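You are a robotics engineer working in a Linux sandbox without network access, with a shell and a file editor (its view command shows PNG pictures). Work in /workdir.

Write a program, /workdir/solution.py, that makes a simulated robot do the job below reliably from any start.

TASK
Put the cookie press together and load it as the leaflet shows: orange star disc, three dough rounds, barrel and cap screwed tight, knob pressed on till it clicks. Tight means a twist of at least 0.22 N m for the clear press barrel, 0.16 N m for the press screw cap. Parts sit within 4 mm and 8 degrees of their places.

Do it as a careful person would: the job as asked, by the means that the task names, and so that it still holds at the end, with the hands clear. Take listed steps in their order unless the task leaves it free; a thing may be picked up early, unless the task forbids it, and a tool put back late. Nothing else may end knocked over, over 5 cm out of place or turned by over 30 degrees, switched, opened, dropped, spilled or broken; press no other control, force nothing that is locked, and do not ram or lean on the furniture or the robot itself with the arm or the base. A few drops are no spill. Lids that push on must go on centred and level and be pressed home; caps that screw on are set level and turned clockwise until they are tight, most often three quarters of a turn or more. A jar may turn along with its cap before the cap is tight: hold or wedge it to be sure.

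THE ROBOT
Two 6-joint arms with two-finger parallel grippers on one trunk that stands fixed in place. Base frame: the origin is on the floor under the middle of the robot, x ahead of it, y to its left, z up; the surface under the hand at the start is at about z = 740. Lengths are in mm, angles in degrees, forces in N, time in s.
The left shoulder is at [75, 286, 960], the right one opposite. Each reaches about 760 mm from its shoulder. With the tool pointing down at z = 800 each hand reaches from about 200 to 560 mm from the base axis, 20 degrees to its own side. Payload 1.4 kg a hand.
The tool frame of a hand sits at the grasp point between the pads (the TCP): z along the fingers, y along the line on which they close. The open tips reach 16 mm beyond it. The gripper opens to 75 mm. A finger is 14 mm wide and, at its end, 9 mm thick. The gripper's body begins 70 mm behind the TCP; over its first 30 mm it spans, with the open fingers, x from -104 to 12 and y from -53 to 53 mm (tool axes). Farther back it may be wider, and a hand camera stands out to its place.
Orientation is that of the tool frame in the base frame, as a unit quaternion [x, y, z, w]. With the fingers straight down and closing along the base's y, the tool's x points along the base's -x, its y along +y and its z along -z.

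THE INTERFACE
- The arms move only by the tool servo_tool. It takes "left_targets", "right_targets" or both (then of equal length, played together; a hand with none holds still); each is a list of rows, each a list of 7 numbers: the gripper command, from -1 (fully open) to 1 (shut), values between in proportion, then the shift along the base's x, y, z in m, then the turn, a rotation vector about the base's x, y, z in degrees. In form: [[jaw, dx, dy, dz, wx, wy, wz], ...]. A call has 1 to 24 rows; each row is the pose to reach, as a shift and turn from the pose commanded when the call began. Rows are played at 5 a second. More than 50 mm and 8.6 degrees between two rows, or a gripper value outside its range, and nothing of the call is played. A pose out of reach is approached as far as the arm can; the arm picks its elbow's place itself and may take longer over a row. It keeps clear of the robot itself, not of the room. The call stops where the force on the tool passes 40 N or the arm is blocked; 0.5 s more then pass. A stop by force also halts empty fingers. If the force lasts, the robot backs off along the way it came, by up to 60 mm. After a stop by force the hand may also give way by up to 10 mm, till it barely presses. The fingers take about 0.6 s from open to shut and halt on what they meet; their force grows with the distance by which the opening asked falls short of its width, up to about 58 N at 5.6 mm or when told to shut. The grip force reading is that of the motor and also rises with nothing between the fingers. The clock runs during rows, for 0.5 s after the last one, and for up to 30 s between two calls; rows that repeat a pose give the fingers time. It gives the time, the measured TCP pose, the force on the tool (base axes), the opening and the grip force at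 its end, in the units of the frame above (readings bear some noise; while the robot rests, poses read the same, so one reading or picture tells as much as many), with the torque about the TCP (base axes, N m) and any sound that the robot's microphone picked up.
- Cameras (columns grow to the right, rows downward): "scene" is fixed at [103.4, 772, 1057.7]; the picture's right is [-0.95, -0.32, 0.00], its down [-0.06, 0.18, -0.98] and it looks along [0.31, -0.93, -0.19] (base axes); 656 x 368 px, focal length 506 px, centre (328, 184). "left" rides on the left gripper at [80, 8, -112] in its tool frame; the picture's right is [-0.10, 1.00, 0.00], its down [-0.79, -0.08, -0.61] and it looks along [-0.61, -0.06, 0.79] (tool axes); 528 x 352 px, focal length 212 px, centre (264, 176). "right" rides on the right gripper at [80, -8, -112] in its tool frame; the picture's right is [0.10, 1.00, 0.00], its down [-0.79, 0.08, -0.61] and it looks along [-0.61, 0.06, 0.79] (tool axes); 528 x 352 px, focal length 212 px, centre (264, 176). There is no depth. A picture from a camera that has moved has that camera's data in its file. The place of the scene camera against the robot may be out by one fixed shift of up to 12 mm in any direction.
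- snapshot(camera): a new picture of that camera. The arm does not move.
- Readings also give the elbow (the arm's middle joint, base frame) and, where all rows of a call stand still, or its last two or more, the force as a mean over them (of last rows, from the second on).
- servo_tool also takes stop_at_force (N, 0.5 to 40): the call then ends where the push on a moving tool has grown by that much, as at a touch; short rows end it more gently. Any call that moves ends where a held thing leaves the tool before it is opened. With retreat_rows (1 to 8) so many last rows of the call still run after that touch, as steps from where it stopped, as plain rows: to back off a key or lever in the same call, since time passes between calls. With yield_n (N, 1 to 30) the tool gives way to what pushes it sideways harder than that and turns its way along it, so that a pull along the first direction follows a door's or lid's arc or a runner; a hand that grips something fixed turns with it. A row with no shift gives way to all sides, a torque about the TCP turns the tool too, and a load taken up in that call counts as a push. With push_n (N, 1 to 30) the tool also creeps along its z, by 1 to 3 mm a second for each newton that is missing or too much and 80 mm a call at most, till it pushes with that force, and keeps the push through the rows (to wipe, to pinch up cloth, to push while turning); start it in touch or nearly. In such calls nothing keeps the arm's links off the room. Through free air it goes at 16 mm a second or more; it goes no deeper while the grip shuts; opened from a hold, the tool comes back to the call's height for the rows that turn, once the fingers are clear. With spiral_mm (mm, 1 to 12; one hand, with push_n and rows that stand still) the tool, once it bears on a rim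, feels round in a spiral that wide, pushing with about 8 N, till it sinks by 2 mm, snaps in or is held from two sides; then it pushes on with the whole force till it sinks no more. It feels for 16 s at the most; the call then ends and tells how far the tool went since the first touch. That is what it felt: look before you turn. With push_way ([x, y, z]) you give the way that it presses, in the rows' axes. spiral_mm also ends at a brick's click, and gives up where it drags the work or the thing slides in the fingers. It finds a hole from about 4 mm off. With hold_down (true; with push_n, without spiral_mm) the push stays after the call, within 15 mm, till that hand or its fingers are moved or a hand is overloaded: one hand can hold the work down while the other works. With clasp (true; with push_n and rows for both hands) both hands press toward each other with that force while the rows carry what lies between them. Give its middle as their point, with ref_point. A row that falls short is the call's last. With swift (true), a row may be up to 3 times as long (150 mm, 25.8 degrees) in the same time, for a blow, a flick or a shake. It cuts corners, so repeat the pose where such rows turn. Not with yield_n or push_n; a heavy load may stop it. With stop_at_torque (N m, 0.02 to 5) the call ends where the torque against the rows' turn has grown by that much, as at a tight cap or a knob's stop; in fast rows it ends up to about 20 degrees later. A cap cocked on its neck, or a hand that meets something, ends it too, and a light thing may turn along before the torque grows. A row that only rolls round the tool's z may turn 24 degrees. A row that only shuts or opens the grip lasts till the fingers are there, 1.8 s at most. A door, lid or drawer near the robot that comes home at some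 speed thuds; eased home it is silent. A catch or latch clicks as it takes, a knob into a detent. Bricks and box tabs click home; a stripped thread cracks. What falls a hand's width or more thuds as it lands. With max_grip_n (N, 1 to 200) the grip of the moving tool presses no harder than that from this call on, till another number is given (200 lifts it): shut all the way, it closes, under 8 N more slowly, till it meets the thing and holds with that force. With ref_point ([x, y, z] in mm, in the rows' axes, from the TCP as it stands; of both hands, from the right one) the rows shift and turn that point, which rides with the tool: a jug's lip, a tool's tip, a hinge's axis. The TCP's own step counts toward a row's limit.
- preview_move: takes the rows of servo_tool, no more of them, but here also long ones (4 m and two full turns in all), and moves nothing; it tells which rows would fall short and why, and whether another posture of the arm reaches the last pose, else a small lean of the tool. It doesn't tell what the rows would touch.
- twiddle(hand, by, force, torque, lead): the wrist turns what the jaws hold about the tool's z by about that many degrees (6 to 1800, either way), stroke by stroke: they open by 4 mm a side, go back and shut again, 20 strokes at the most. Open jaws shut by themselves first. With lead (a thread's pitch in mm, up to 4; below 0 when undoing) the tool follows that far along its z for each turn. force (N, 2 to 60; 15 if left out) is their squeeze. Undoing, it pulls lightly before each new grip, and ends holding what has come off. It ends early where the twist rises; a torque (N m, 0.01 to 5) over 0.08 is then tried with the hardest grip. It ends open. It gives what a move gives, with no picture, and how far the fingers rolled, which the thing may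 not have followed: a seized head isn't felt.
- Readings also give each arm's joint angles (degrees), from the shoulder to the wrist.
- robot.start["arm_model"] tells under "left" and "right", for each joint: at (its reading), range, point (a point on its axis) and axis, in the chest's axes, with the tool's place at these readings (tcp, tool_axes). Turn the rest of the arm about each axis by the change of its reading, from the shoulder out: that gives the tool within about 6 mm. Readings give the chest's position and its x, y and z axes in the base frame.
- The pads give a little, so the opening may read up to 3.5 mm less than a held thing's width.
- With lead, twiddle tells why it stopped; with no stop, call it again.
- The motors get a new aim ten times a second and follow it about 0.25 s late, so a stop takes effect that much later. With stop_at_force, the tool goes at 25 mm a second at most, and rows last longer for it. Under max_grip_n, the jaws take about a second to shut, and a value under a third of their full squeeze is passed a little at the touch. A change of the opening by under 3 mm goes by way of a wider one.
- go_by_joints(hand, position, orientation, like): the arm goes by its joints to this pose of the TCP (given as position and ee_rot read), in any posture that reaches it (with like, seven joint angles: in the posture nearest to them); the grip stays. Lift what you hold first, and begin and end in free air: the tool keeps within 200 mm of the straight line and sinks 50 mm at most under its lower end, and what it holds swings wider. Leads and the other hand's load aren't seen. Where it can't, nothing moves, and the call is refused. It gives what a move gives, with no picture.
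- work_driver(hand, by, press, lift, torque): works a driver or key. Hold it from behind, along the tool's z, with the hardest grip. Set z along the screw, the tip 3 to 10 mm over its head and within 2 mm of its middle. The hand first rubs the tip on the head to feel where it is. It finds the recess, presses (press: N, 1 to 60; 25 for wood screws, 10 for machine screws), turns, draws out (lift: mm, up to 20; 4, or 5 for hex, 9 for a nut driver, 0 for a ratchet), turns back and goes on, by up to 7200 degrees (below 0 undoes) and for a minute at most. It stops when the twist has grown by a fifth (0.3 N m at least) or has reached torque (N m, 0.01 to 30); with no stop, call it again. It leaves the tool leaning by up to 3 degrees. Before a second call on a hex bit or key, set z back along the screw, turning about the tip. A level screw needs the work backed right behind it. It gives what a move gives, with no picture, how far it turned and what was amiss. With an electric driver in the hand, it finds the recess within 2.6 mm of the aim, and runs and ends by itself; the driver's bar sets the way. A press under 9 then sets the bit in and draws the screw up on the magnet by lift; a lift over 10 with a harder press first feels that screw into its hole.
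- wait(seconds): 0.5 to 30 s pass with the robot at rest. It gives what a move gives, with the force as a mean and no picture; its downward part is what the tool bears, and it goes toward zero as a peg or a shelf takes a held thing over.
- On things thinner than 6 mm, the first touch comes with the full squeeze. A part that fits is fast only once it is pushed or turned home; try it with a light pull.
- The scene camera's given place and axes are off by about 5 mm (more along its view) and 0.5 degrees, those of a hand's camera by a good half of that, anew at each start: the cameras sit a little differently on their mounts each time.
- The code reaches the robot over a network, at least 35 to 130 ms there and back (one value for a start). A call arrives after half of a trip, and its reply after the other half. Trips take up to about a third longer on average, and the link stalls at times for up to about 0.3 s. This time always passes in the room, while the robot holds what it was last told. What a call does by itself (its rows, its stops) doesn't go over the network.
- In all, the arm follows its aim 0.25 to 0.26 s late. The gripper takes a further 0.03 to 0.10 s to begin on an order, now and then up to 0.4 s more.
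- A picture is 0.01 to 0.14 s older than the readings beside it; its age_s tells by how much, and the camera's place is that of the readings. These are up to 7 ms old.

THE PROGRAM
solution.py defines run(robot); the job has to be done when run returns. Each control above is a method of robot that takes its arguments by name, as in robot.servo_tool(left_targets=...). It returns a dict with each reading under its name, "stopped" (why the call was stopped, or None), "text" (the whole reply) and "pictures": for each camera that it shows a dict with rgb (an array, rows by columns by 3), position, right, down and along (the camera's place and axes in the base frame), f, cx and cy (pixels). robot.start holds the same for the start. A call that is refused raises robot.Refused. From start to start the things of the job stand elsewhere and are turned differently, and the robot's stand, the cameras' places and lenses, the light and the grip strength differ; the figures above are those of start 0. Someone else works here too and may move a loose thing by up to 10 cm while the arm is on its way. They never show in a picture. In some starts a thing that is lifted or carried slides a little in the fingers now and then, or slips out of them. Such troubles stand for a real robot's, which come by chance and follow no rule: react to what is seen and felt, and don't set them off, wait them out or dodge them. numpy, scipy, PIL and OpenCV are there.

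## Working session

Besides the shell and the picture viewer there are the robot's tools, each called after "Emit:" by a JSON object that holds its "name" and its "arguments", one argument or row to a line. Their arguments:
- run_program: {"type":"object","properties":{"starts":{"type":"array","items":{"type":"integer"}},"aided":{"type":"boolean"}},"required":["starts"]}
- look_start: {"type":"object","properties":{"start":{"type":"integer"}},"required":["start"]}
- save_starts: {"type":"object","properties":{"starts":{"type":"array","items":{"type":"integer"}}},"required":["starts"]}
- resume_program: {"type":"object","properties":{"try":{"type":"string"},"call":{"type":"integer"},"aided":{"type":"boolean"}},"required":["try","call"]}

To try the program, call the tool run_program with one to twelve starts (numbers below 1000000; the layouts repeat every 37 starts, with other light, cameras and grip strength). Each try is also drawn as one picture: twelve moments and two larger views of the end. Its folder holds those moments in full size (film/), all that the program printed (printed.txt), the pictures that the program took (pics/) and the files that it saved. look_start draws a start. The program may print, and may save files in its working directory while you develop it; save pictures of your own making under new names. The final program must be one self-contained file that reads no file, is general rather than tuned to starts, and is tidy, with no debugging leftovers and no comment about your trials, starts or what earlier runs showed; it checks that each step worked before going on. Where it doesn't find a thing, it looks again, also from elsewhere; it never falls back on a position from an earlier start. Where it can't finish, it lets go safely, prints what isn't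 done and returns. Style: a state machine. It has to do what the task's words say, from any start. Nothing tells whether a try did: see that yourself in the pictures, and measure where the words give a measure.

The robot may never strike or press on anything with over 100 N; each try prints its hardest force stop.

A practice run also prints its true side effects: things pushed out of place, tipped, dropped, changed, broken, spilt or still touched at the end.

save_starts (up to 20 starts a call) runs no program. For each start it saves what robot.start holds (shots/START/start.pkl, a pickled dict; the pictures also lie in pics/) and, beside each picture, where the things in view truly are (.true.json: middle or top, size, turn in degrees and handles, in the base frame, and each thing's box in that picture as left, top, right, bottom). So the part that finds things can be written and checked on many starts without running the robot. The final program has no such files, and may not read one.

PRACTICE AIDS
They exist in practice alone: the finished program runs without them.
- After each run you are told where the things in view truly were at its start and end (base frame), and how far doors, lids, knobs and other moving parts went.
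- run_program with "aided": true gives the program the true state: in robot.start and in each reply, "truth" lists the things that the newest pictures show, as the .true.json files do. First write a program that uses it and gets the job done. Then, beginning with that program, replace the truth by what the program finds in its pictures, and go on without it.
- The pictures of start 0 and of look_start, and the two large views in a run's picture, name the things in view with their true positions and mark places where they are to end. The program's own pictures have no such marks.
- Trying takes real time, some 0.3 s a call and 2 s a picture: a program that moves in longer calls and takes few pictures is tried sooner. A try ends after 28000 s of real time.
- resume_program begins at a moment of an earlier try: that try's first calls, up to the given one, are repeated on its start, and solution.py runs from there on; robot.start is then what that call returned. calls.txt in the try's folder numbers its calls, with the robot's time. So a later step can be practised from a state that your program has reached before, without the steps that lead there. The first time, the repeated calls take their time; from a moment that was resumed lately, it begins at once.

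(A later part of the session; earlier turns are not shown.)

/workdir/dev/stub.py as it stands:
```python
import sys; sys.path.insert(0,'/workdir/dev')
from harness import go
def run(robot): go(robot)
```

Emit:
{"name": "run_program", "arguments": {
  "starts": [200,201,202,203,204,205,206,207,208,209,210,211],
  "aided": false
}}

```text
start 200: the program ran to its end; ended at 866 s after 511 calls; force stops 0; side effects: none; picture: runs/062_start200/film.png
truly, at the start (base frame, mm): press foot ring middle [510.0, -18.0, 752.0], turned -93.0 degrees; orange star disc middle [294.0, 49.0, 760.0], turned -84.0 degrees; cocoa dough round middle [530.0, -269.0, 752.0], turned -159.0 degrees; vanilla dough round middle [204.0, -79.0, 752.0], turned 127.0 degrees; cocoa dough round middle [239.0, -277.0, 752.0], turned 148.0 degrees; press plunger middle [280.0, -104.0, 785.0], turned 57.0 degrees; clear press barrel middle [410.0, 146.0, 787.0], turned 50.0 degrees; press screw cap middle [539.0, -147.0, 748.0], turned 144.0 degrees; red press knob middle [383.0, -88.0, 754.0], turned -89.0 degrees; yellow flower disc middle [214.0, 41.0, 760.0], turned -84.0 degrees; wooden disc rest middle [294.0, 49.0, 749.0], turned -84.0 degrees; blue clover disc middle [373.0, 57.0, 760.0], turned -84.0 degrees; small white board middle [313.0, -186.0, 743.0], turned -90.0 degrees; clear square lid middle [283.0, -472.0, 760.0], turned -90.0 degrees; brown carton middle [238.0, 314.0, 754.0], turned -86.0 degrees; yellow carton middle [348.0, 314.0, 754.0], turned -95.0 degrees
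truly, at the end (base frame, mm): press foot ring middle [476.0, -123.0, 752.0], turned -103.0 degrees; orange star disc middle [477.0, -123.0, 750.0], turned 106.0 degrees; cocoa dough round middle [476.0, -123.0, 765.0], turned 75.0 degrees; vanilla dough round middle [475.0, -123.0, 789.0], turned -14.0 degrees; cocoa dough round middle [476.0, -125.0, 813.0], turned 9.0 degrees; press plunger middle [475.0, -123.0, 870.0], turned -112.0 degrees; clear press barrel middle [476.0, -123.0, 800.0], turned 30.0 degrees; press screw cap middle [476.0, -123.0, 845.0], turned 131.0 degrees; red press knob middle [475.0, -123.0, 919.0], turned 125.0 degrees; brown carton middle [238.0, 314.0, 754.0], turned -86.0 degrees; clear square lid middle [283.0, -472.0, 760.0], turned -90.0 degrees; pink cookie mailer right inner wall middle [300.0, 423.0, 741.0], turned to -0.0 degrees (shut 90.0, open 0.0); yellow carton middle [348.0, 314.0, 754.0], turned -95.0 degrees; pink cookie mailer right outer wall middle [300.0, 486.0, 741.0], turned to -0.0 degrees (shut 90.0, open 0.0); pink cookie mailer right back ear middle [379.0, 497.0, 741.0], turned to 0.0 degrees (shut 90.0, open 0.0); small white board middle [313.0, -186.0, 743.0], turned -90.0 degrees
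truly, parts that move: pink cookie mailer right inner wall turns from 90 (shut) to 0 (open) degrees: -0 at the start, -0 to -0 on the way, -0 at the end; pink cookie mailer right back ear turns from 90 (shut) to 0 (open) degrees: 0 at the start, 0 to 0 on the way, 0 at the end; pink cookie mailer right wall top turns from 90 (shut) to 0 (open) degrees: -0 at the start, -0 to -0 on the way, -0 at the end; pink cookie mailer right outer wall turns from 90 (shut) to 0 (open) degrees: -0 at the start, -0 to -0 on the way, -0 at the end; pink cookie mailer right front ear turns from 90 (shut) to 0 (open) degrees: -0 at the start, -0 to -0 on the way, -0 at the end; pink cookie mailer front wall turns from 90 (shut) to 0 (open) degrees: 0 at the start, 0 to 0 on the way, 0 at the end; pink cookie mailer right lid wing turns from 90 (shut) to 0 (open) degrees: 0 at the start, 0 to 0 on the way, 0 at the end
tighten: the right arm can't reach far enough

start 201: the program ran to its end; ended at 730 s after 438 calls; force stops 0; side effects: none; picture: runs/062_start201/film.png
truly, at the start (base frame, mm): press foot ring middle [540.0, 170.0, 752.0], turned -28.0 degrees; orange star disc middle [355.0, 202.0, 760.0], turned -99.0 degrees; cocoa dough round middle [423.0, -21.0, 758.0], turned 120.0 degrees; vanilla dough round middle [332.0, 64.0, 752.0], turned -166.0 degrees; cocoa dough round middle [265.0, 75.0, 752.0], turned 178.0 degrees; press plunger middle [402.0, 297.0, 785.0], turned -110.0 degrees; clear press barrel middle [562.0, 66.0, 787.0], turned 34.0 degrees; press screw cap middle [362.0, -119.0, 748.0], turned -93.0 degrees; red press knob middle [429.0, 93.0, 754.0], turned -120.0 degrees; yellow flower disc middle [276.0, 215.0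, 760.0], turned -99.0 degrees; wooden disc rest middle [355.0, 202.0, 749.0], turned -99.0 degrees; blue clover disc middle [434.0, 189.0, 760.0], turned -99.0 degrees; clear gift box middle [333.0, -522.0, 758.0], turned -90.0 degrees; clear square lid middle [333.0, -322.0, 760.0], turned -90.0 degrees; red divider strip middle [467.0, -427.0, 760.0], turned -90.0 degrees; red divider strip middle [500.0, -427.0, 760.0], turned -90.0 degrees
truly, at the end (base frame, mm): press foot ring middle [285.0, -129.0, 752.0], turned -133.0 degrees; cocoa dough round middle [284.0, -128.0, 765.0], turned 91.0 degrees; vanilla dough round middle [286.0, -129.0, 789.0], turned -178.0 degrees; cocoa dough round middle [285.0, -129.0, 813.0], turned 92.0 degrees; press plunger middle [284.0, -129.0, 870.0], turned -180.0 degrees; clear press barrel middle [285.0, -129.0, 800.0], turned 156.0 degrees; press screw cap middle [285.0, -129.0, 845.0], turned 69.0 degrees; clear square lid middle [333.0, -322.0, 760.0], turned -90.0 degrees; yellow flower disc middle [276.0, 215.0, 760.0], turned -99.0 degrees; clear gift box middle [333.0, -522.0, 758.0], turned -90.0 degrees; wooden disc rest middle [355.0, 202.0, 749.0], turned -99.0 degrees; red divider strip middle [467.0, -427.0, 760.0], turned -90.0 degrees; red divider strip middle [500.0, -427.0, 760.0], turned -90.0 degrees; blue clover disc middle [434.0, 189.0, 760.0], turned -99.0 degrees; wooden strip rack middle [516.0, -427.0, 749.0], turned -90.0 degrees; red divider strip middle [533.0, -427.0, 760.0], turned -90.0 degrees
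truly, parts that move: pink cookie mailer right inner wall turns from 90 (shut) to 0 (open) degrees: -0 at the start, -0 to -0 on the way, -0 at the end; pink cookie mailer right wall top turns from 90 (shut) to 0 (open) degrees: -0 at the start, -0 to -0 on the way, -0 at the end

start 202: the program ran to its end; ended at 836 s after 474 calls; force stops 0; side effects: none; picture: runs/062_start202/film.png
truly, at the start (base frame, mm): press foot ring middle [269.0, -75.0, 752.0], turned 62.0 degrees; orange star disc middle [393.0, 61.0, 760.0], turned -84.0 degrees; cocoa dough round middle [235.0, -244.0, 755.0], turned -175.0 degrees; vanilla dough round middle [350.0, -271.0, 752.0], turned 97.0 degrees; cocoa dough round middle [383.0, -87.0, 752.0], turned 77.0 degrees; press plunger middle [526.0, -221.0, 785.0], turned -135.0 degrees; clear press barrel middle [564.0, 188.0, 787.0], turned 113.0 degrees; press screw cap middle [558.0, -50.0, 748.0], turned 180.0 degrees; red press knob middle [455.0, 161.0, 754.0], turned 41.0 degrees; yellow flower disc middle [313.0, 52.0, 760.0], turned -84.0 degrees; wooden disc rest middle [393.0, 61.0, 749.0], turned -84.0 degrees; blue clover disc middle [472.0, 69.0, 760.0], turned -84.0 degrees; small white board middle [334.0, -193.0, 743.0], turned -90.0 degrees; brown carton middle [288.0, 314.0, 754.0], turned -86.0 degrees; yellow carton middle [398.0, 314.0, 754.0], turned -95.0 degrees; green carton middle [508.0, 314.0, 754.0], turned -87.0 degrees
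truly, at the end (base frame, mm): press foot ring middle [275.0, -89.0, 752.0], turned 54.0 degrees; cocoa dough round middle [274.0, -90.0, 813.0], turned 92.0 degrees; vanilla dough round middle [276.0, -89.0, 789.0], turned 108.0 degrees; cocoa dough round middle [275.0, -88.0, 765.0], turned 85.0 degrees; press plunger middle [274.0, -89.0, 870.0], turned -43.0 degrees; clear press barrel middle [275.0, -89.0, 800.0], turned -28.0 degrees; press screw cap middle [275.0, -89.0, 845.0], turned 12.0 degrees; red press knob middle [274.0, -89.0, 919.0], turned 72.0 degrees; brown carton middle [288.0, 314.0, 754.0], turned -86.0 degrees; clear square lid middle [333.0, -472.0, 760.0], turned -90.0 degrees; pink cookie mailer right inner wall middle [350.0, 423.0, 741.0], turned to -0.0 degrees (shut 90.0, open 0.0); yellow carton middle [398.0, 314.0, 754.0], turned -95.0 degrees; small white board middle [334.0, -193.0, 743.0], turned -90.0 degrees; green carton middle [508.0, 314.0, 754.0], turned -87.0 degrees; red divider strip middle [466.0, -577.0, 760.0], turned -90.0 degrees; pink cookie mailer right lid wing middle [510.0, 506.0, 741.0], turned to 0.0 degrees (shut 90.0, open 0.0)
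truly, parts that move: pink cookie mailer right inner wall turns from 90 (shut) to 0 (open) degrees: -0 at the start, -0 to -0 on the way, -0 at the end; pink cookie mailer right wall top turns from 90 (shut) to 0 (open) degrees: -0 at the start, -0 to -0 on the way, -0 at the end; pink cookie mailer right outer wall turns from 90 (shut) to 0 (open) degrees: -0 at the start, -0 to -0 on the way, -0 at the end; pink cookie mailer right front ear turns from 90 (shut) to 0 (open) degrees: -0 at the start, -0 to -0 on the way, -0 at the end; pink cookie mailer right back ear turns from 90 (shut) to 0 (open) degrees: 0 at the start, 0 to 0 on the way, 0 at the end; pink cookie mailer front wall turns from 90 (shut) to 0 (open) degrees: 0 at the start, 0 to 0 on the way, 0 at the end; pink cookie mailer right lid wing turns from 90 (shut) to 0 (open) degrees: 0 at the start, 0 to 0 on the way, 0 at the end; pink cookie mailer lid turns from 90 (shut) to 0 (open) degrees: -0 at the start, -0 to -0 on the way, -0 at the end
feel_disc: the disc doesn't lie flat

start 203: the program ran to its end; ended at 782 s after 467 calls; force stops 0; side effects: none; picture: runs/062_start203/film.png
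truly, at the start (base frame, mm): press foot ring middle [458.0, 268.0, 752.0], turned 77.0 degrees; orange star disc middle [474.0, 115.0, 760.0], turned -91.0 degrees; cocoa dough round middle [377.0, -138.0, 755.0], turned 82.0 degrees; vanilla dough round middle [636.0, 51.0, 752.0], turned 133.0 degrees; cocoa dough round middle [369.0, 15.0, 752.0], turned -169.0 degrees; press plunger middle [631.0, -124.0, 785.0], turned 163.0 degrees; clear press barrel middle [608.0, 317.0, 787.0], turned 119.0 degrees; press screw cap middle [548.0, -181.0, 748.0], turned 92.0 degrees; red press knob middle [497.0, 43.0, 754.0], turned -130.0 degrees; clear square lid middle [433.0, -372.0, 760.0], turned -90.0 degrees; yellow flower disc middle [394.0, 116.0, 760.0], turned -91.0 degrees; clear gift box middle [433.0, -572.0, 758.0], turned -90.0 degrees; wooden disc rest middle [474.0, 115.0, 749.0], turned -91.0 degrees; brown carton middle [388.0, 414.0, 754.0], turned -86.0 degrees; red divider strip middle [566.0, -477.0, 760.0], turned -90.0 degrees; blue clover disc middle [554.0, 114.0, 760.0], turned -91.0 degrees
truly, at the end (base frame, mm): press foot ring middle [381.0, 208.0, 752.0], turned 56.0 degrees; cocoa dough round middle [382.0, 208.0, 813.0], turned 120.0 degrees; vanilla dough round middle [381.0, 208.0, 789.0], turned 176.0 degrees; cocoa dough round middle [381.0, 209.0, 765.0], turned -150.0 degrees; press plunger middle [381.0, 208.0, 870.0], turned -157.0 degrees; clear press barrel middle [381.0, 208.0, 800.0], turned -98.0 degrees; press screw cap middle [381.0, 208.0, 845.0], turned 44.0 degrees; red press knob middle [381.0, 208.0, 919.0], turned 139.0 degrees; clear square lid middle [433.0, -372.0, 760.0], turned -90.0 degrees; yellow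 carton middle [498.0, 414.0, 754.0], turned -95.0 degrees; clear gift box middle [433.0, -572.0, 758.0], turned -90.0 degrees; yellow flower disc middle [394.0, 116.0, 760.0], turned -91.0 degrees; red divider strip middle [566.0, -477.0, 760.0], turned -90.0 degrees; red divider strip middle [599.0, -477.0, 760.0], turned -90.0 degrees; wooden disc rest middle [474.0, 115.0, 749.0], turned -91.0 degrees
truly, parts that move: pink cookie mailer right inner wall turns from 90 (shut) to 0 (open) degrees: -0 at the start, -0 to -0 on the way, -0 at the end; pink cookie mailer right front ear turns from 90 (shut) to 0 (open) degrees: -0 at the start, -0 to -0 on the way, -0 at the end; pink cookie mailer right wall top turns from 90 (shut) to 0 (open) degrees: -0 at the start, -0 to -0 on the way, -0 at the end; pink cookie mailer right lid wing turns from 90 (shut) to 0 (open) degrees: 0 at the start, 0 to 0 on the way, 0 at the end; pink cookie mailer right outer wall turns from 90 (shut) to 0 (open) degrees: -0 at the start, -0 to -0 on the way, -0 at the end; pink cookie mailer front wall turns from 90 (shut) to 0 (open) degrees: 0 at the start, 0 to 0 on the way, 0 at the end

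start 204: the program ran to its end; ended at 789 s after 470 calls; force stops 0; side effects: none; picture: runs/062_start204/film.png
truly, at the start (base frame, mm): press foot ring middle [487.0, 124.0, 752.0], turned 85.0 degrees; orange star disc middle [433.0, 204.0, 760.0], turned -88.0 degrees; cocoa dough round middle [478.0, 28.0, 758.0], turned -51.0 degrees; vanilla dough round middle [307.0, 14.0, 755.0], turned 79.0 degrees; cocoa dough round middle [383.0, -36.0, 756.0], turned -176.0 degrees; press plunger middle [542.0, -123.0, 785.0], turned -175.0 degrees; clear press barrel middle [485.0, 307.0, 787.0], turned 28.0 degrees; press screw cap middle [625.0, 11.0, 748.0], turned -172.0 degrees; red press knob middle [609.0, 181.0, 754.0], turned 72.0 degrees; clear square lid middle [383.0, -322.0, 760.0], turned -90.0 degrees; clear gift box middle [383.0, -522.0, 758.0], turned -90.0 degrees; yellow flower disc middle [353.0, 201.0, 760.0], turned -88.0 degrees; wooden disc rest middle [433.0, 204.0, 749.0], turned -88.0 degrees; red divider strip middle [517.0, -427.0, 760.0], turned -90.0 degrees; blue clover disc middle [513.0, 206.0, 760.0], turned -88.0 degrees; red divider strip middle [550.0, -427.0, 760.0], turned -90.0 degrees
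truly, at the end (base frame, mm): press foot ring middle [322.0, -95.0, 752.0], turned 67.0 degrees; cocoa dough round middle [323.0, -94.0, 813.0], turned -66.0 degrees; vanilla dough round middle [322.0, -93.0, 789.0], turned 4.0 degrees; cocoa dough round middle [323.0, -96.0, 765.0], turned -177.0 degrees; press plunger middle [322.0, -94.0, 870.0], turned -164.0 degrees; clear press barrel middle [322.0, -95.0, 800.0], turned 69.0 degrees; press screw cap middle [322.0, -95.0, 845.0], turned 53.0 degrees; red press knob middle [322.0, -94.0, 919.0], turned 28.0 degrees; clear square lid middle [383.0, -322.0, 760.0], turned -90.0 degrees; clear gift box middle [383.0, -522.0, 758.0], turned -90.0 degrees; yellow flower disc middle [353.0, 201.0, 760.0], turned -88.0 degrees; red divider strip middle [517.0, -427.0, 760.0], turned -90.0 degrees; wooden disc rest middle [433.0, 204.0, 749.0], turned -88.0 degrees; red divider strip middle [550.0, -427.0, 760.0], turned -90.0 degrees; blue clover disc middle [513.0, 206.0, 760.0], turned -88.0 degrees; wooden strip rack middle [566.0, -427.0, 749.0], turned -90.0 degrees
truly, parts that move: pink cookie mailer right inner wall turns from 90 (shut) to 0 (open) degrees: -0 at the start, -0 to -0 on the way, -0 at the end; pink cookie mailer right front ear turns from 90 (shut) to 0 (open) degrees: -0 at the start, -0 to -0 on the way, -0 at the end; pink cookie mailer right wall top turns from 90 (shut) to 0 (open) degrees: -0 at the start, -0 to -0 on the way, -0 at the end

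start 205: the program ran to its end; ended at 963 s after 564 calls; force stops 0; side effects: none; picture: runs/062_start205/film.png
truly, at the start (base frame, mm): press foot ring middle [463.0, 9.0, 752.0], turned -116.0 degrees; orange star disc middle [418.0, 105.0, 760.0], turned -91.0 degrees; cocoa dough round middle [441.0, -204.0, 752.0], turned -12.0 degrees; vanilla dough round middle [464.0, -86.0, 756.0], turned -148.0 degrees; cocoa dough round middle [362.0, 237.0, 752.0], turned 165.0 degrees; press plunger middle [647.0, 41.0, 785.0], turned 117.0 degrees; clear press barrel middle [352.0, -28.0, 787.0], turned 129.0 degrees; press screw cap middle [657.0, -155.0, 748.0], turned 32.0 degrees; red press knob middle [433.0, 176.0, 754.0], turned 58.0 degrees; yellow flower disc middle [338.0, 106.0, 760.0], turned -91.0 degrees; wooden disc rest middle [418.0, 105.0, 749.0], turned -91.0 degrees; blue clover disc middle [498.0, 104.0, 760.0], turned -91.0 degrees; brown carton middle [338.0, 364.0, 754.0], turned -86.0 degrees; small white board middle [413.0, -136.0, 743.0], turned -90.0 degrees; yellow carton middle [448.0, 364.0, 754.0], turned -95.0 degrees; green carton middle [558.0, 364.0, 754.0], turned -87.0 degrees
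truly, at the end (base frame, mm): press foot ring middle [300.0, 7.0, 752.0], turned 59.0 degrees; cocoa dough round middle [301.0, 8.0, 813.0], turned -3.0 degrees; vanilla dough round middle [298.0, 7.0, 789.0], turned -157.0 degrees; cocoa dough round middle [299.0, 6.0, 765.0], turned 114.0 degrees; press plunger middle [299.0, 7.0, 870.0], turned 80.0 degrees; clear press barrel middle [300.0, 7.0, 800.0], turned -73.0 degrees; press screw cap middle [300.0, 7.0, 845.0], turned -117.0 degrees; red press knob middle [299.0, 7.0, 919.0], turned 71.0 degrees; clear square lid middle [383.0, -422.0, 760.0], turned -90.0 degrees; yellow carton middle [448.0, 364.0, 754.0], turned -95.0 degrees; clear gift box middle [383.0, -622.0, 758.0], turned -90.0 degrees; yellow flower disc middle [338.0, 106.0, 760.0], turned -91.0 degrees; pink cookie mailer right back ear middle [479.0, 547.0, 741.0], turned to 0.0 degrees (shut 90.0, open 0.0); red divider strip middle [516.0, -527.0, 760.0], turned -90.0 degrees; green carton middle [558.0, 364.0, 754.0], turned -87.0 degrees; small white board middle [413.0, -136.0, 743.0], turned -90.0 degrees
truly, parts that move: pink cookie mailer right inner wall turns from 90 (shut) to 0 (open) degrees: -0 at the start, -0 to -0 on the way, -0 at the end; pink cookie mailer right wall top turns from 90 (shut) to 0 (open) degrees: -0 at the start, -0 to -0 on the way, -0 at the end; pink cookie mailer right front ear turns from 90 (shut) to 0 (open) degrees: -0 at the start, -0 to -0 on the way, -0 at the end; pink cookie mailer right outer wall turns from 90 (shut) to 0 (open) degrees: -0 at the start, -0 to -0 on the way, -0 at the end; pink cookie mailer front wall turns from 90 (shut) to 0 (open) degrees: 0 at the start, 0 to 0 on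 the way, 0 at the end; pink cookie mailer right back ear turns from 90 (shut) to 0 (open) degrees: 0 at the start, 0 to 0 on the way, 0 at the end
feel_disc: the disc doesn't lie flat

start 206: the program ran to its end; ended at 774 s after 469 calls; force stops 0; side effects: none; picture: runs/062_start206/film.png
truly, at the start (base frame, mm): press foot ring middle [275.0, 280.0, 752.0], turned -164.0 degrees; orange star disc middle [367.0, 180.0, 760.0], turned -85.0 degrees; cocoa dough round middle [532.0, -94.0, 752.0], turned 164.0 degrees; vanilla dough round middle [251.0, -82.0, 758.0], turned -109.0 degrees; cocoa dough round middle [340.0, 41.0, 752.0], turned -49.0 degrees; press plunger middle [551.0, 182.0, 785.0], turned -161.0 degrees; clear press barrel middle [210.0, 84.0, 787.0], turned 58.0 degrees; press screw cap middle [451.0, 54.0, 748.0], turned -82.0 degrees; red press knob middle [530.0, 81.0, 754.0], turned -162.0 degrees; small white board middle [367.0, -75.0, 743.0], turned -75.0 degrees; yellow flower disc middle [287.0, 172.0, 760.0], turned -85.0 degrees; wooden disc rest middle [367.0, 180.0, 749.0], turned -85.0 degrees; brown carton middle [288.0, 464.0, 754.0], turned -86.0 degrees; blue clover disc middle [446.0, 187.0, 760.0], turned -85.0 degrees; yellow carton middle [398.0, 464.0, 754.0], turned -95.0 degrees; clear square lid middle [333.0, -322.0, 760.0], turned -90.0 degrees
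truly, at the end (base frame, mm): press foot ring middle [393.0, 81.0, 752.0], turned -112.0 degrees; cocoa dough round middle [393.0, 81.0, 813.0], turned -177.0 degrees; vanilla dough round middle [394.0, 80.0, 789.0], turned -88.0 degrees; cocoa dough round middle [393.0, 81.0, 765.0], turned 13.0 degrees; press plunger middle [393.0, 80.0, 870.0], turned -84.0 degrees; clear press barrel middle [393.0, 81.0, 800.0], turned -133.0 degrees; press screw cap middle [393.0, 81.0, 845.0], turned 73.0 degrees; red press knob middle [393.0, 80.0, 919.0], turned -155.0 degrees; brown carton middle [288.0, 464.0, 754.0], turned -86.0 degrees; clear square lid middle [333.0, -322.0, 760.0], turned -90.0 degrees; clear gift box middle [333.0, -522.0, 758.0], turned -90.0 degrees; yellow carton middle [398.0, 464.0, 754.0], turned -95.0 degrees; yellow flower disc middle [287.0, 172.0, 760.0], turned -85.0 degrees; pink cookie mailer right inner wall middle [350.0, 573.0, 741.0], turned to -0.0 degrees (shut 90.0, open 0.0); red divider strip middle [467.0, -427.0, 760.0], turned -90.0 degrees; wooden disc rest middle [367.0, 180.0, 749.0], turned -85.0 degrees
truly, parts that move: pink cookie mailer right inner wall turns from 90 (shut) to 0 (open) degrees: -0 at the start, -0 to -0 on the way, -0 at the end; pink cookie mailer right wall top turns from 90 (shut) to 0 (open) degrees: -0 at the start, -0 to -0 on the way, -0 at the end
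feel_disc: the disc doesn't lie flat

start 207: the program ran to its end; ended at 857 s after 501 calls; force stops 0; side effects: none; picture: runs/062_start207/film.png
truly, at the start (base frame, mm): press foot ring middle [406.0, -183.0, 752.0], turned -92.0 degrees; orange star disc middle [537.0, 179.0, 760.0], turned -81.0 degrees; cocoa dough round middle [643.0, -79.0, 752.0], turned -19.0 degrees; vanilla dough round middle [325.0, -85.0, 755.0], turned -139.0 degrees; cocoa dough round middle [408.0, -89.0, 758.0], turned 35.0 degrees; press plunger middle [401.0, 71.0, 785.0], turned -45.0 degrees; clear press barrel middle [507.0, 58.0, 787.0], turned -111.0 degrees; press screw cap middle [609.0, 60.0, 748.0], turned -87.0 degrees; red press knob middle [675.0, -146.0, 754.0], turned 11.0 degrees; brown carton middle [388.0, 414.0, 754.0], turned -86.0 degrees; clear square lid middle [433.0, -372.0, 760.0], turned -90.0 degrees; small white board middle [451.0, -84.0, 743.0], turned -93.0 degrees; pink cookie mailer right inner wall middle [450.0, 523.0, 741.0], turned to -0.0 degrees (shut 90.0, open 0.0); yellow carton middle [498.0, 414.0, 754.0], turned -95.0 degrees; pink cookie mailer right front ear middle [371.0, 597.0, 741.0], turned to -0.0 degrees (shut 90.0, open 0.0); pink cookie mailer right wall top middle [450.0, 554.0, 741.0], turned to -0.0 degrees (shut 90.0, open 0.0)
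truly, at the end (base frame, mm): press foot ring middle [370.0, 183.0, 752.0], turned -78.0 degrees; cocoa dough round middle [371.0, 182.0, 813.0], turned 116.0 degrees; vanilla dough round middle [372.0, 183.0, 789.0], turned -112.0 degrees; cocoa dough round middle [370.0, 181.0, 765.0], turned 161.0 degrees; press plunger middle [369.0, 183.0, 870.0], turned -41.0 degrees; clear press barrel middle [370.0, 183.0, 800.0], turned 161.0 degrees; press screw cap middle [370.0, 183.0, 845.0], turned 145.0 degrees; red press knob middle [369.0, 183.0, 919.0], turned 98.0 degrees; brown carton middle [388.0, 414.0, 754.0], turned -86.0 degrees; clear square lid middle [433.0, -372.0, 760.0], turned -90.0 degrees; pink cookie mailer right front ear middle [371.0, 597.0, 741.0], turned to -0.0 degrees (shut 90.0, open 0.0); yellow carton middle [498.0, 414.0, 754.0], turned -95.0 degrees; pink cookie mailer right inner wall middle [450.0, 523.0, 741.0], turned to -0.0 degrees (shut 90.0, open 0.0); clear gift box middle [433.0, -572.0, 758.0], turned -90.0 degrees; pink cookie mailer right wall top middle [450.0, 554.0, 741.0], turned to -0.0 degrees (shut 90.0, open 0.0); pink cookie mailer right outer wall middle [450.0, 586.0, 741.0], turned to -0.0 degrees (shut 90.0, open 0.0)
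truly, parts that move: pink cookie mailer right inner wall turns from 90 (shut) to 0 (open) degrees: -0 at the start, -0 to -0 on the way, -0 at the end; pink cookie mailer right front ear turns from 90 (shut) to 0 (open) degrees: -0 at the start, -0 to -0 on the way, -0 at the end; pink cookie mailer right wall top turns from 90 (shut) to 0 (open) degrees: -0 at the start, -0 to -0 on the way, -0 at the end; pink cookie mailer right outer wall turns from 90 (shut) to 0 (open) degrees: -0 at the start, -0 to -0 on the way, -0 at the end

start 208: the program ran to its end; ended at 687 s after 388 calls; force stops 0; side effects: none; picture: runs/062_start208/film.png
truly, at the start (base frame, mm): press foot ring middle [285.0, -76.0, 752.0], turned -103.0 degrees; orange star disc middle [344.0, 69.0, 760.0], turned -89.0 degrees; cocoa dough round middle [243.0, -272.0, 752.0], turned -140.0 degrees; vanilla dough round middle [455.0, -104.0, 752.0], turned -171.0 degrees; cocoa dough round middle [508.0, 117.0, 752.0], turned 69.0 degrees; press plunger middle [582.0, -72.0, 785.0], turned -16.0 degrees; clear press barrel middle [362.0, 242.0, 787.0], turned -123.0 degrees; press screw cap middle [528.0, -254.0, 748.0], turned 24.0 degrees; red press knob middle [355.0, 0.0, 754.0], turned 93.0 degrees; yellow flower disc middle [264.0, 68.0, 760.0], turned -89.0 degrees; wooden disc rest middle [344.0, 69.0, 749.0], turned -89.0 degrees; blue clover disc middle [424.0, 70.0, 760.0], turned -89.0 degrees; small white board middle [363.0, -186.0, 743.0], turned -90.0 degrees; brown carton middle [288.0, 314.0, 754.0], turned -86.0 degrees; yellow carton middle [398.0, 314.0, 754.0], turned -95.0 degrees; green carton middle [508.0, 314.0, 754.0], turned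 -87.0 degrees
truly, at the end (base frame, mm): press foot ring middle [294.0, -78.0, 752.0], turned -113.0 degrees; cocoa dough round middle [293.0, -77.0, 765.0], turned -114.0 degrees; vanilla dough round middle [293.0, -79.0, 789.0], turned -172.0 degrees; cocoa dough round middle [294.0, -79.0, 813.0], turned 24.0 degrees; press plunger middle [294.0, -78.0, 870.0], turned -6.0 degrees; clear press barrel middle [294.0, -78.0, 800.0], turned -11.0 degrees; press screw cap middle [294.0, -78.0, 845.0], turned -83.0 degrees; red press knob middle [294.0, -78.0, 919.0], turned 46.0 degrees; brown carton middle [288.0, 314.0, 754.0], turned -86.0 degrees; clear square lid middle [333.0, -472.0, 760.0], turned -90.0 degrees; yellow carton middle [398.0, 314.0, 754.0], turned -95.0 degrees; small white board middle [363.0, -186.0, 743.0], turned -90.0 degrees; green carton middle [508.0, 314.0, 754.0], turned -87.0 degrees; red divider strip middle [466.0, -577.0, 760.0], turned -90.0 degrees; clear gift box middle [333.0, -672.0, 758.0], turned -90.0 degrees; yellow flower disc middle [264.0, 68.0, 760.0], turned -89.0 degrees
truly, parts that move: pink cookie mailer right inner wall turns from 90 (shut) to 0 (open) degrees: -0 at the start, -0 to -0 on the way, -0 at the end; pink cookie mailer right wall top turns from 90 (shut) to 0 (open) degrees: -0 at the start, -0 to -0 on the way, -0 at the end; pink cookie mailer right outer wall turns from 90 (shut) to 0 (open) degrees: -0 at the start, -0 to -0 on the way, -0 at the end; pink cookie mailer right back ear turns from 90 (shut) to 0 (open) degrees: 0 at the start, 0 to 0 on the way, 0 at the end; pink cookie mailer right front ear turns from 90 (shut) to 0 (open) degrees: -0 at the start, -0 to -0 on the way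, -0 at the end; pink cookie mailer front wall turns from 90 (shut) to 0 (open) degrees: 0 at the start, 0 to 0 on the way, 0 at the end

start 209: the program ran to its end; ended at 758 s after 440 calls; force stops 0; side effects: none; picture: runs/062_start209/film.png
truly, at the start (base frame, mm): press foot ring middle [336.0, -45.0, 752.0], turned -175.0 degrees; orange star disc middle [485.0, 126.0, 760.0], turned -104.0 degrees; cocoa dough round middle [528.0, -218.0, 752.0], turned -135.0 degrees; vanilla dough round middle [645.0, 88.0, 752.0], turned -76.0 degrees; cocoa dough round middle [299.0, -214.0, 752.0], turned -135.0 degrees; press plunger middle [413.0, -215.0, 785.0], turned -105.0 degrees; clear press barrel middle [507.0, -22.0, 787.0], turned 156.0 degrees; press screw cap middle [623.0, -187.0, 748.0], turned -173.0 degrees; red press knob middle [629.0, -77.0, 754.0], turned -165.0 degrees; yellow flower disc middle [408.0, 145.0, 760.0], turned -104.0 degrees; small white board middle [413.0, -136.0, 743.0], turned -90.0 degrees; wooden disc rest middle [485.0, 126.0, 749.0], turned -104.0 degrees; blue clover disc middle [563.0, 106.0, 760.0], turned -104.0 degrees; clear square lid middle [383.0, -422.0, 760.0], turned -90.0 degrees; brown carton middle [338.0, 364.0, 754.0], turned -86.0 degrees; yellow carton middle [448.0, 364.0, 754.0], turned -95.0 degrees
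truly, at the end (base frame, mm): press foot ring middle [352.0, -47.0, 752.0], turned 176.0 degrees; cocoa dough round middle [353.0, -47.0, 813.0], turned -50.0 degrees; vanilla dough round middle [351.0, -45.0, 789.0], turned -67.0 degrees; cocoa dough round middle [351.0, -47.0, 765.0], turned -149.0 degrees; press plunger middle [351.0, -47.0, 870.0], turned -82.0 degrees; clear press barrel middle [352.0, -47.0, 800.0], turned -30.0 degrees; press screw cap middle [352.0, -47.0, 845.0], turned 25.0 degrees; red press knob middle [351.0, -47.0, 919.0], turned -146.0 degrees; brown carton middle [338.0, 364.0, 754.0], turned -86.0 degrees; clear square lid middle [383.0, -422.0, 760.0], turned -90.0 degrees; pink cookie mailer right inner wall middle [400.0, 473.0, 741.0], turned to -0.0 degrees (shut 90.0, open 0.0); yellow carton middle [448.0, 364.0, 754.0], turned -95.0 degrees; pink cookie mailer right outer wall middle [400.0, 536.0, 741.0], turned to -0.0 degrees (shut 90.0, open 0.0); clear gift box middle [383.0, -622.0, 758.0], turned -90.0 degrees; yellow flower disc middle [408.0, 145.0, 760.0], turned -104.0 degrees; pink cookie mailer right back ear middle [479.0, 547.0, 741.0], turned to 0.0 degrees (shut 90.0, open 0.0)
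truly, parts that move: pink cookie mailer right inner wall turns from 90 (shut) to 0 (open) degrees: -0 at the start, -0 to -0 on the way, -0 at the end; pink cookie mailer right wall top turns from 90 (shut) to 0 (open) degrees: -0 at the start, -0 to -0 on the way, -0 at the end; pink cookie mailer right front ear turns from 90 (shut) to 0 (open) degrees: -0 at the start, -0 to -0 on the way, -0 at the end; pink cookie mailer right outer wall turns from 90 (shut) to 0 (open) degrees: -0 at the start, -0 to -0 on the way, -0 at the end; pink cookie mailer right back ear turns from 90 (shut) to 0 (open) degrees: 0 at the start, 0 to 0 on the way, 0 at the end

start 210: the program ran to its end; ended at 805 s after 470 calls; force stops 0; side effects: none; picture: runs/062_start210/film.png
truly, at the start (base frame, mm): press foot ring middle [376.0, -89.0, 752.0], turned -142.0 degrees; orange star disc middle [422.0, 44.0, 760.0], turned -81.0 degrees; cocoa dough round middle [492.0, -56.0, 752.0], turned -25.0 degrees; vanilla dough round middle [597.0, -249.0, 752.0], turned -102.0 degrees; cocoa dough round middle [500.0, -212.0, 758.0], turned -59.0 degrees; press plunger middle [605.0, -73.0, 785.0], turned -97.0 degrees; clear press barrel middle [481.0, 160.0, 787.0], turned -143.0 degrees; press screw cap middle [620.0, -151.0, 748.0], turned -176.0 degrees; red press knob middle [630.0, 139.0, 754.0], turned 138.0 degrees; yellow flower disc middle [343.0, 31.0, 760.0], turned -81.0 degrees; small white board middle [430.0, -223.0, 743.0], turned -80.0 degrees; wooden disc rest middle [422.0, 44.0, 749.0], turned -81.0 degrees; blue clover disc middle [501.0, 58.0, 760.0], turned -81.0 degrees; brown carton middle [338.0, 314.0, 754.0], turned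 -86.0 degrees; yellow carton middle [448.0, 314.0, 754.0], turned -95.0 degrees; clear square lid middle [383.0, -472.0, 760.0], turned -90.0 degrees
truly, at the end (base frame, mm): press foot ring middle [384.0, -102.0, 752.0], turned -152.0 degrees; cocoa dough round middle [384.0, -101.0, 765.0], turned 59.0 degrees; vanilla dough round middle [384.0, -102.0, 789.0], turned -20.0 degrees; cocoa dough round middle [385.0, -101.0, 813.0], turned -33.0 degrees; press plunger middle [384.0, -101.0, 870.0], turned 24.0 degrees; clear press barrel middle [384.0, -102.0, 800.0], turned 92.0 degrees; press screw cap middle [384.0, -102.0, 845.0], turned 14.0 degrees; red press knob middle [384.0, -101.0, 919.0], turned 98.0 degrees; clear square lid middle [383.0, -472.0, 760.0], turned -90.0 degrees; small white board middle [430.0, -223.0, 743.0], turned -80.0 degrees; clear gift box middle [383.0, -672.0, 758.0], turned -90.0 degrees; red divider strip middle [516.0, -577.0, 760.0], turned -90.0 degrees; green carton middle [558.0, 314.0, 754.0], turned -87.0 degrees; red divider strip middle [549.0, -577.0, 760.0], turned -90.0 degrees; yellow flower disc middle [343.0, 31.0, 760.0], turned -81.0 degrees
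truly, parts that move: pink cookie mailer right inner wall turns from 90 (shut) to 0 (open) degrees: -0 at the start, -0 to -0 on the way, -0 at the end; pink cookie mailer right wall top turns from 90 (shut) to 0 (open) degrees: -0 at the start, -0 to -0 on the way, -0 at the end; pink cookie mailer right front ear turns from 90 (shut) to 0 (open) degrees: -0 at the start, -0 to -0 on the way, -0 at the end; pink cookie mailer right outer wall turns from 90 (shut) to 0 (open) degrees: -0 at the start, -0 to -0 on the way, -0 at the end; pink cookie mailer right back ear turns from 90 (shut) to 0 (open) degrees: 0 at the start, 0 to 0 on the way, 0 at the end

start 211: the program ran to its end; ended at 724 s after 435 calls; force stops 0; side effects: none; picture: runs/062_start211/film.png
truly, at the start (base frame, mm): press foot ring middle [376.0, 24.0, 752.0], turned 25.0 degrees; orange star disc middle [383.0, 138.0, 760.0], turned -86.0 degrees; cocoa dough round middle [235.0, 39.0, 752.0], turned 70.0 degrees; vanilla dough round middle [539.0, 66.0, 752.0], turned -3.0 degrees; cocoa dough round middle [279.0, -127.0, 755.0], turned 37.0 degrees; press plunger middle [564.0, 155.0, 785.0], turned 62.0 degrees; clear press barrel middle [378.0, 314.0, 787.0], turned 172.0 degrees; press screw cap middle [573.0, -56.0, 748.0], turned 75.0 degrees; red press knob middle [456.0, 218.0, 754.0], turned -81.0 degrees; small white board middle [349.0, -79.0, 743.0], turned -92.0 degrees; yellow flower disc middle [303.0, 133.0, 760.0], turned -86.0 degrees; wooden disc rest middle [383.0, 138.0, 749.0], turned -86.0 degrees; blue clover disc middle [463.0, 144.0, 760.0], turned -86.0 degrees; brown carton middle [288.0, 414.0, 754.0], turned -86.0 degrees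; yellow carton middle [398.0, 414.0, 754.0], turned -95.0 degrees; green carton middle [508.0, 414.0, 754.0], turned -87.0 degrees
truly, at the end (base frame, mm): press foot ring middle [379.0, 16.0, 752.0], turned 20.0 degrees; cocoa dough round middle [378.0, 16.0, 813.0], turned 80.0 degrees; vanilla dough round middle [380.0, 15.0, 789.0], turned -20.0 degrees; cocoa dough round middle [378.0, 16.0, 765.0], turned 9.0 degrees; press plunger middle [379.0, 16.0, 870.0], turned 32.0 degrees; clear press barrel middle [379.0, 16.0, 800.0], turned -66.0 degrees; press screw cap middle [379.0, 16.0, 845.0], turned -89.0 degrees; red press knob middle [379.0, 16.0, 919.0], turned -77.0 degrees; brown carton middle [288.0, 414.0, 754.0], turned -86.0 degrees; clear square lid middle [333.0, -372.0, 760.0], turned -90.0 degrees; yellow carton middle [398.0, 414.0, 754.0], turned -95.0 degrees; clear gift box middle [333.0, -572.0, 758.0], turned -90.0 degrees; red divider strip middle [466.0, -477.0, 760.0], turned -90.0 degrees; red divider strip middle [499.0, -477.0, 760.0], turned -90.0 degrees; yellow flower disc middle [303.0, 133.0, 760.0], turned -86.0 degrees; green carton middle [508.0, 414.0, 754.0], turned -87.0 degrees
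truly, parts that move: pink cookie mailer right inner wall turns from 90 (shut) to 0 (open) degrees: -0 at the start, -0 to -0 on the way, -0 at the end; pink cookie mailer right wall top turns from 90 (shut) to 0 (open) degrees: -0 at the start, -0 to -0 on the way, -0 at the end; pink cookie mailer right outer wall turns from 90 (shut) to 0 (open) degrees: -0 at the start, -0 to -0 on the way, -0 at the end; pink cookie mailer right front ear turns from 90 (shut) to 0 (open) degrees: -0 at the start, -0 to -0 on the way, -0 at the end
```

View /workdir/runs/062_start201/film.png

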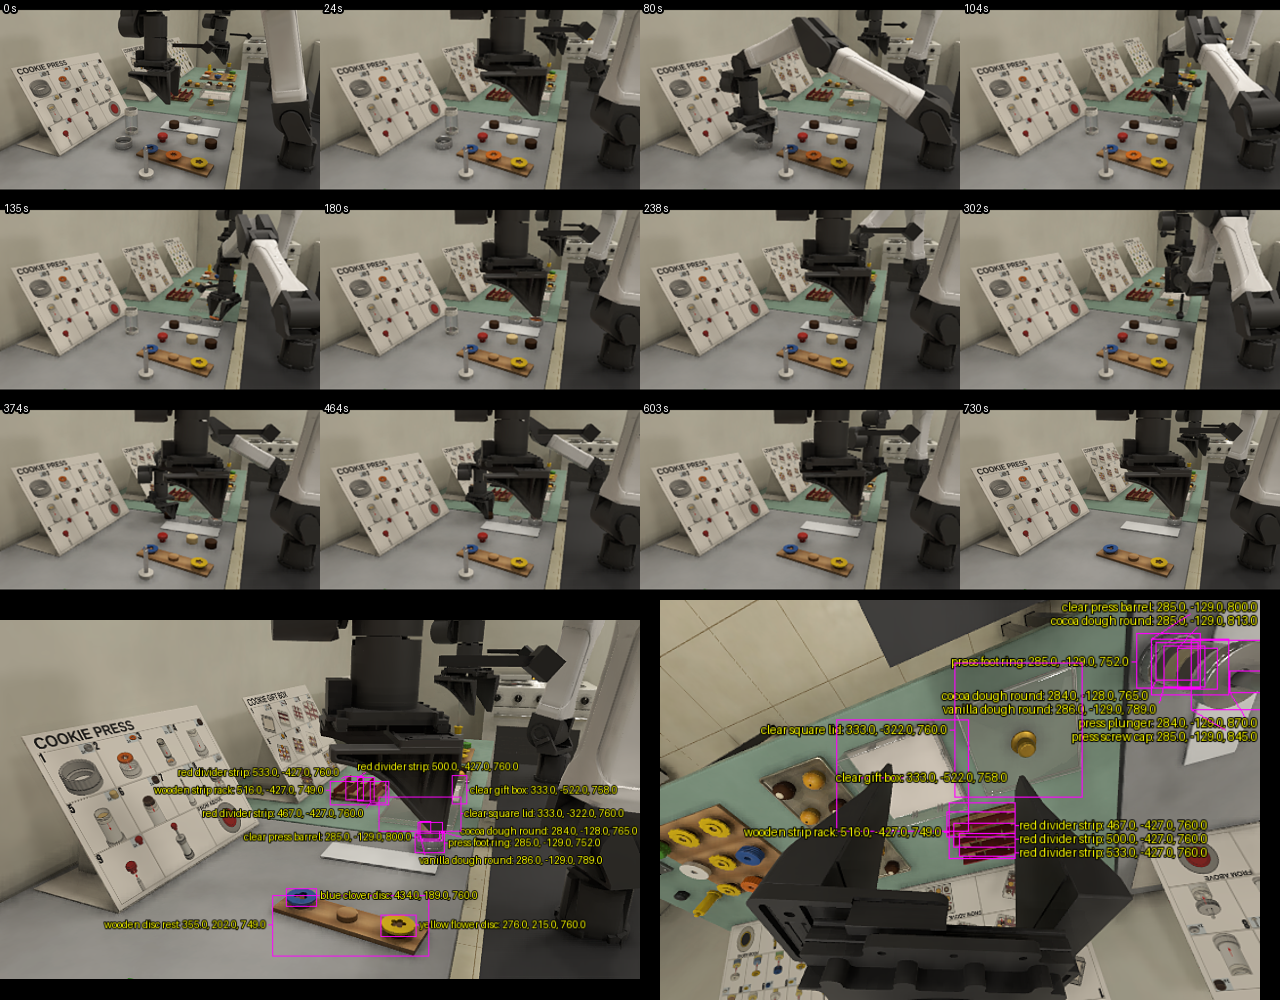

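```bash
cd /workdir; sort -n tmp/memlog.txt | tail -n 1; ls runs/062_start201 runs/062_start201/film; ls runs/062_start201/pics | tail -n 6; cp -r runs/062_start200/calls.txt tmp/calls200.txt; awk '{print}' runs/062_start200/calls.txt | sed -n '1,3p'
```

```text
1452
runs/062_start201:
calls.txt
film
film.png
pics
printed.txt
solution.py

runs/062_start201/film:
00_0s.png
01_24s.png
02_80s.png
03_104s.png
04_135s.png
05_180s.png
06_238s.png
07_302s.png
08_374s.png
09_464s.png
10_603s.png
11_730s.png
469_right.json
469_right.png
481_right.json
481_right.png
483_right.json
483_right.png
1 2.6 s servo_tool
2 5.4 s servo_tool
3 5.5 s snapshot
```

```bash
cd /workdir; cat > dev/ends.py <<'E'
import sys,glob,cv2,numpy as np
ims=[]
for d in sorted(glob.glob(f'/workdir/runs/{sys.argv[1]}_*')):
    p=sorted(glob.glob(d+'/pics/*.png'))[-1];im=cv2.imread(p)[20:280,134:394];im=cv2.resize(im,(320,320))
    cv2.putText(im,d.split('start')[1],(5,22),0,0.7,(0,255,255),2);ims.append(im)
while len(ims)%4: ims.append(0*ims[0])
cv2.imwrite('/workdir/tmp/m.png',np.vstack([np.hstack(ims[i:i+4]) for i in range(0,len(ims),4)]))
E
python3 dev/ends.py 062
```

```text
(no output)
```

View /workdir/tmp/m.png

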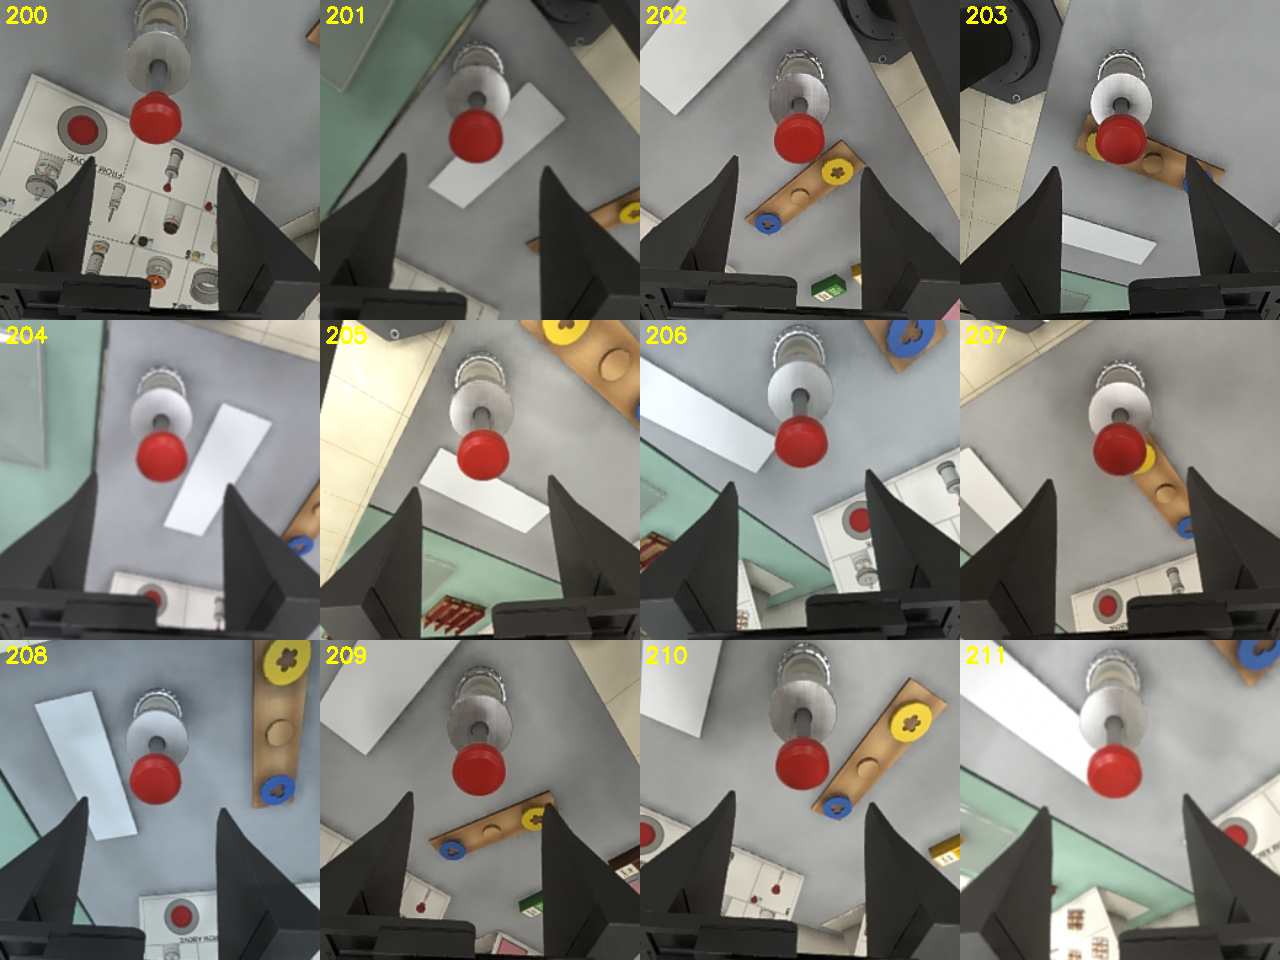

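```bash
cd /workdir; pkill -f "free -m" ; grep -h "TRACE.*True" runs/0[3-6]*/log.txt /dev/null | awk '{print $4,$5}' | sort | uniq -c; for f in runs/0[4-6]*/log.txt; do grep -B1 "TRACE.*True" $f | head -n 2 | sed "s|^|$(echo $f | cut -d/ -f2) |" | cut -c1-170; done | grep TRACE | head -n 40; grep -c . runs/0[4-6]*/log.txt | wc -l; grep -h "reach far" runs/*/log.txt | sed 's/^[0-9]* t[0-9]* //' | sort | uniq -c
```

```text
     12 barrel True
     85 cap True
     13 cocoa round
      6 knob True
     10 plunger True
      1 press True
     35 ring True
     42 vanilla round
040_start2 359 t589   TRACE cap True [ 737.9 -143.8  740. ] true [727, -156, 748] y110 T0 z740
045_start13 114 t206   TRACE knob True [689.7 419.1 740. ] true [700, 436, 754] y-126 T0 z740
046_start13 114 t205   TRACE knob True [690.  426.3 740. ] true [700, 436, 754] y-126 T0 z740
047_start11 32 t66   TRACE ring False [ 362.5 -198.   740. ] true [409, -217, 752] y7 T0 z740
047_start11 36 t70   TRACE ring True [ 437.3 -223.5  740. ] true [433, -225, 752] y8 T0 z740
047_start15 194 t322   TRACE press False [332.4 -36.2 740. ] true [342, -34, 752] y69 T0 z740
047_start15 196 t325   TRACE press True [331.8 -36.1 740. ] true [342, -34, 752] y69 T0 z740
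047_start19 203 t351   TRACE cocoa round True [ 397.6 -121.2  740. ] true [398, -123, 752] y-172 T0 z740
047_start2 362 t595   TRACE cap True [ 697.9 -151.9  740. ] true [685, -164, 748] y110 T0 z740
047_start27 417 t736   TRACE knob False [318.3  -2.2 740.2] true [386, -19, 754] y-59 T0 z740
047_start27 419 t740   TRACE knob True [383.6 -20.8 740. ] true [386, -19, 754] y-59 T0 z740
050_start15 245 t404   TRACE vanilla round False [193.3 -81.4 740. ] true [203, -80, 752] y127 T0 z740
050_start15 247 t408   TRACE vanilla round True [192.1 -82.3 740. ] true [203, -80, 752] y127 T0 z740
050_start29 406 t626   TRACE cap True [506.8   4.2 740. ] true [501, 7, 748] y-70 T0 z740
050_start35 176 t305   TRACE cocoa round True [419.1 -93.  740. ] true [424, -89, 758] y45 T0 z746
050_start40 409 t686   TRACE knob True [655.5 140.4 740. ] true [669, 143, 754] y52 T0 z740
050_start55 221 t369   TRACE vanilla round True [560.2 255.3 740. ] true [561, 257, 752] y98 T0 z740
051_start39 280 t490   TRACE cocoa round True [ 458.4 -177.3  740. ] true [448, -181, 752] y-36 T0 z740
051_start52 440 t747   TRACE knob True [ 449.2 -134.6  740. ] true [458, -132, 754] y-88 T0 z740
051_start55 97 t165   TRACE barrel False [606.4 315.3 740. ] true [510, 327, 787] y118 T0 z740
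051_start55 102 t172   TRACE barrel True [509.6 325.3 740. ] true [510, 327, 787] y118 T0 z740
051_start59 473 t816   TRACE knob False [442.4  24.  740. ] true [503, 3, 754] y38 T0 z740
051_start59 478 t823   TRACE knob True [500.6  -1.  740. ] true [508, 1, 754] y38 T0 z740
051_start66 265 t430   TRACE cocoa round True [200.1 167.9 740. ] true [184, 160, 752] y60 T0 z740
059_start0 58 t122   TRACE cap True [ 518.3 -218.6  769. ] true [518, -199, 768] y177 T90 z727
059_start1 67 t155   TRACE cap True [ 453.2 -128.1  769. ] true [430, -109, 769] y118 T90 z734
059_start5 64 t145   TRACE cap True [ 599.7 -215.8  769. ] true [600, -208, 769] y25 T90 z728
059_start6 57 t115   TRACE cap True [ 273.2 -230.3  769. ] true [275, -224, 769] y125 T90 z740
060_start30 53 t126   TRACE ring True [336.6   0.1 740. ] true [341, 2, 752] y-68 T0 z740
060_start6 55 t129   TRACE ring True [436.8   5.8 740. ] true [432, 7, 752] y38 T0 z740
061_start122 87 t174   TRACE barrel False [475.4 167.8 740. ] true [387, 190, 787] y-36 T0 z740
061_start122 89 t177   TRACE barrel True [391.6 188.1 740. ] true [387, 190, 787] y-36 T0 z740
061_start127 146 t314   TRACE barrel False [565.7  70.8 740. ] true [503, 71, 787] y34 T0 z740
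061_start127 151 t321   TRACE barrel True [507.8  74.4 740. ] true [503, 71, 787] y34 T0 z740
73
      1 TROUBLE the left arm can't reach far enough
```

```bash
cd /workdir; cp dev/stub.py solution.py; pgrep -af "sleep 5" | head; for p in $(pgrep -f "while true"); do kill $p; done; echo ok
```

```text
8441 sleep 5
ok
```

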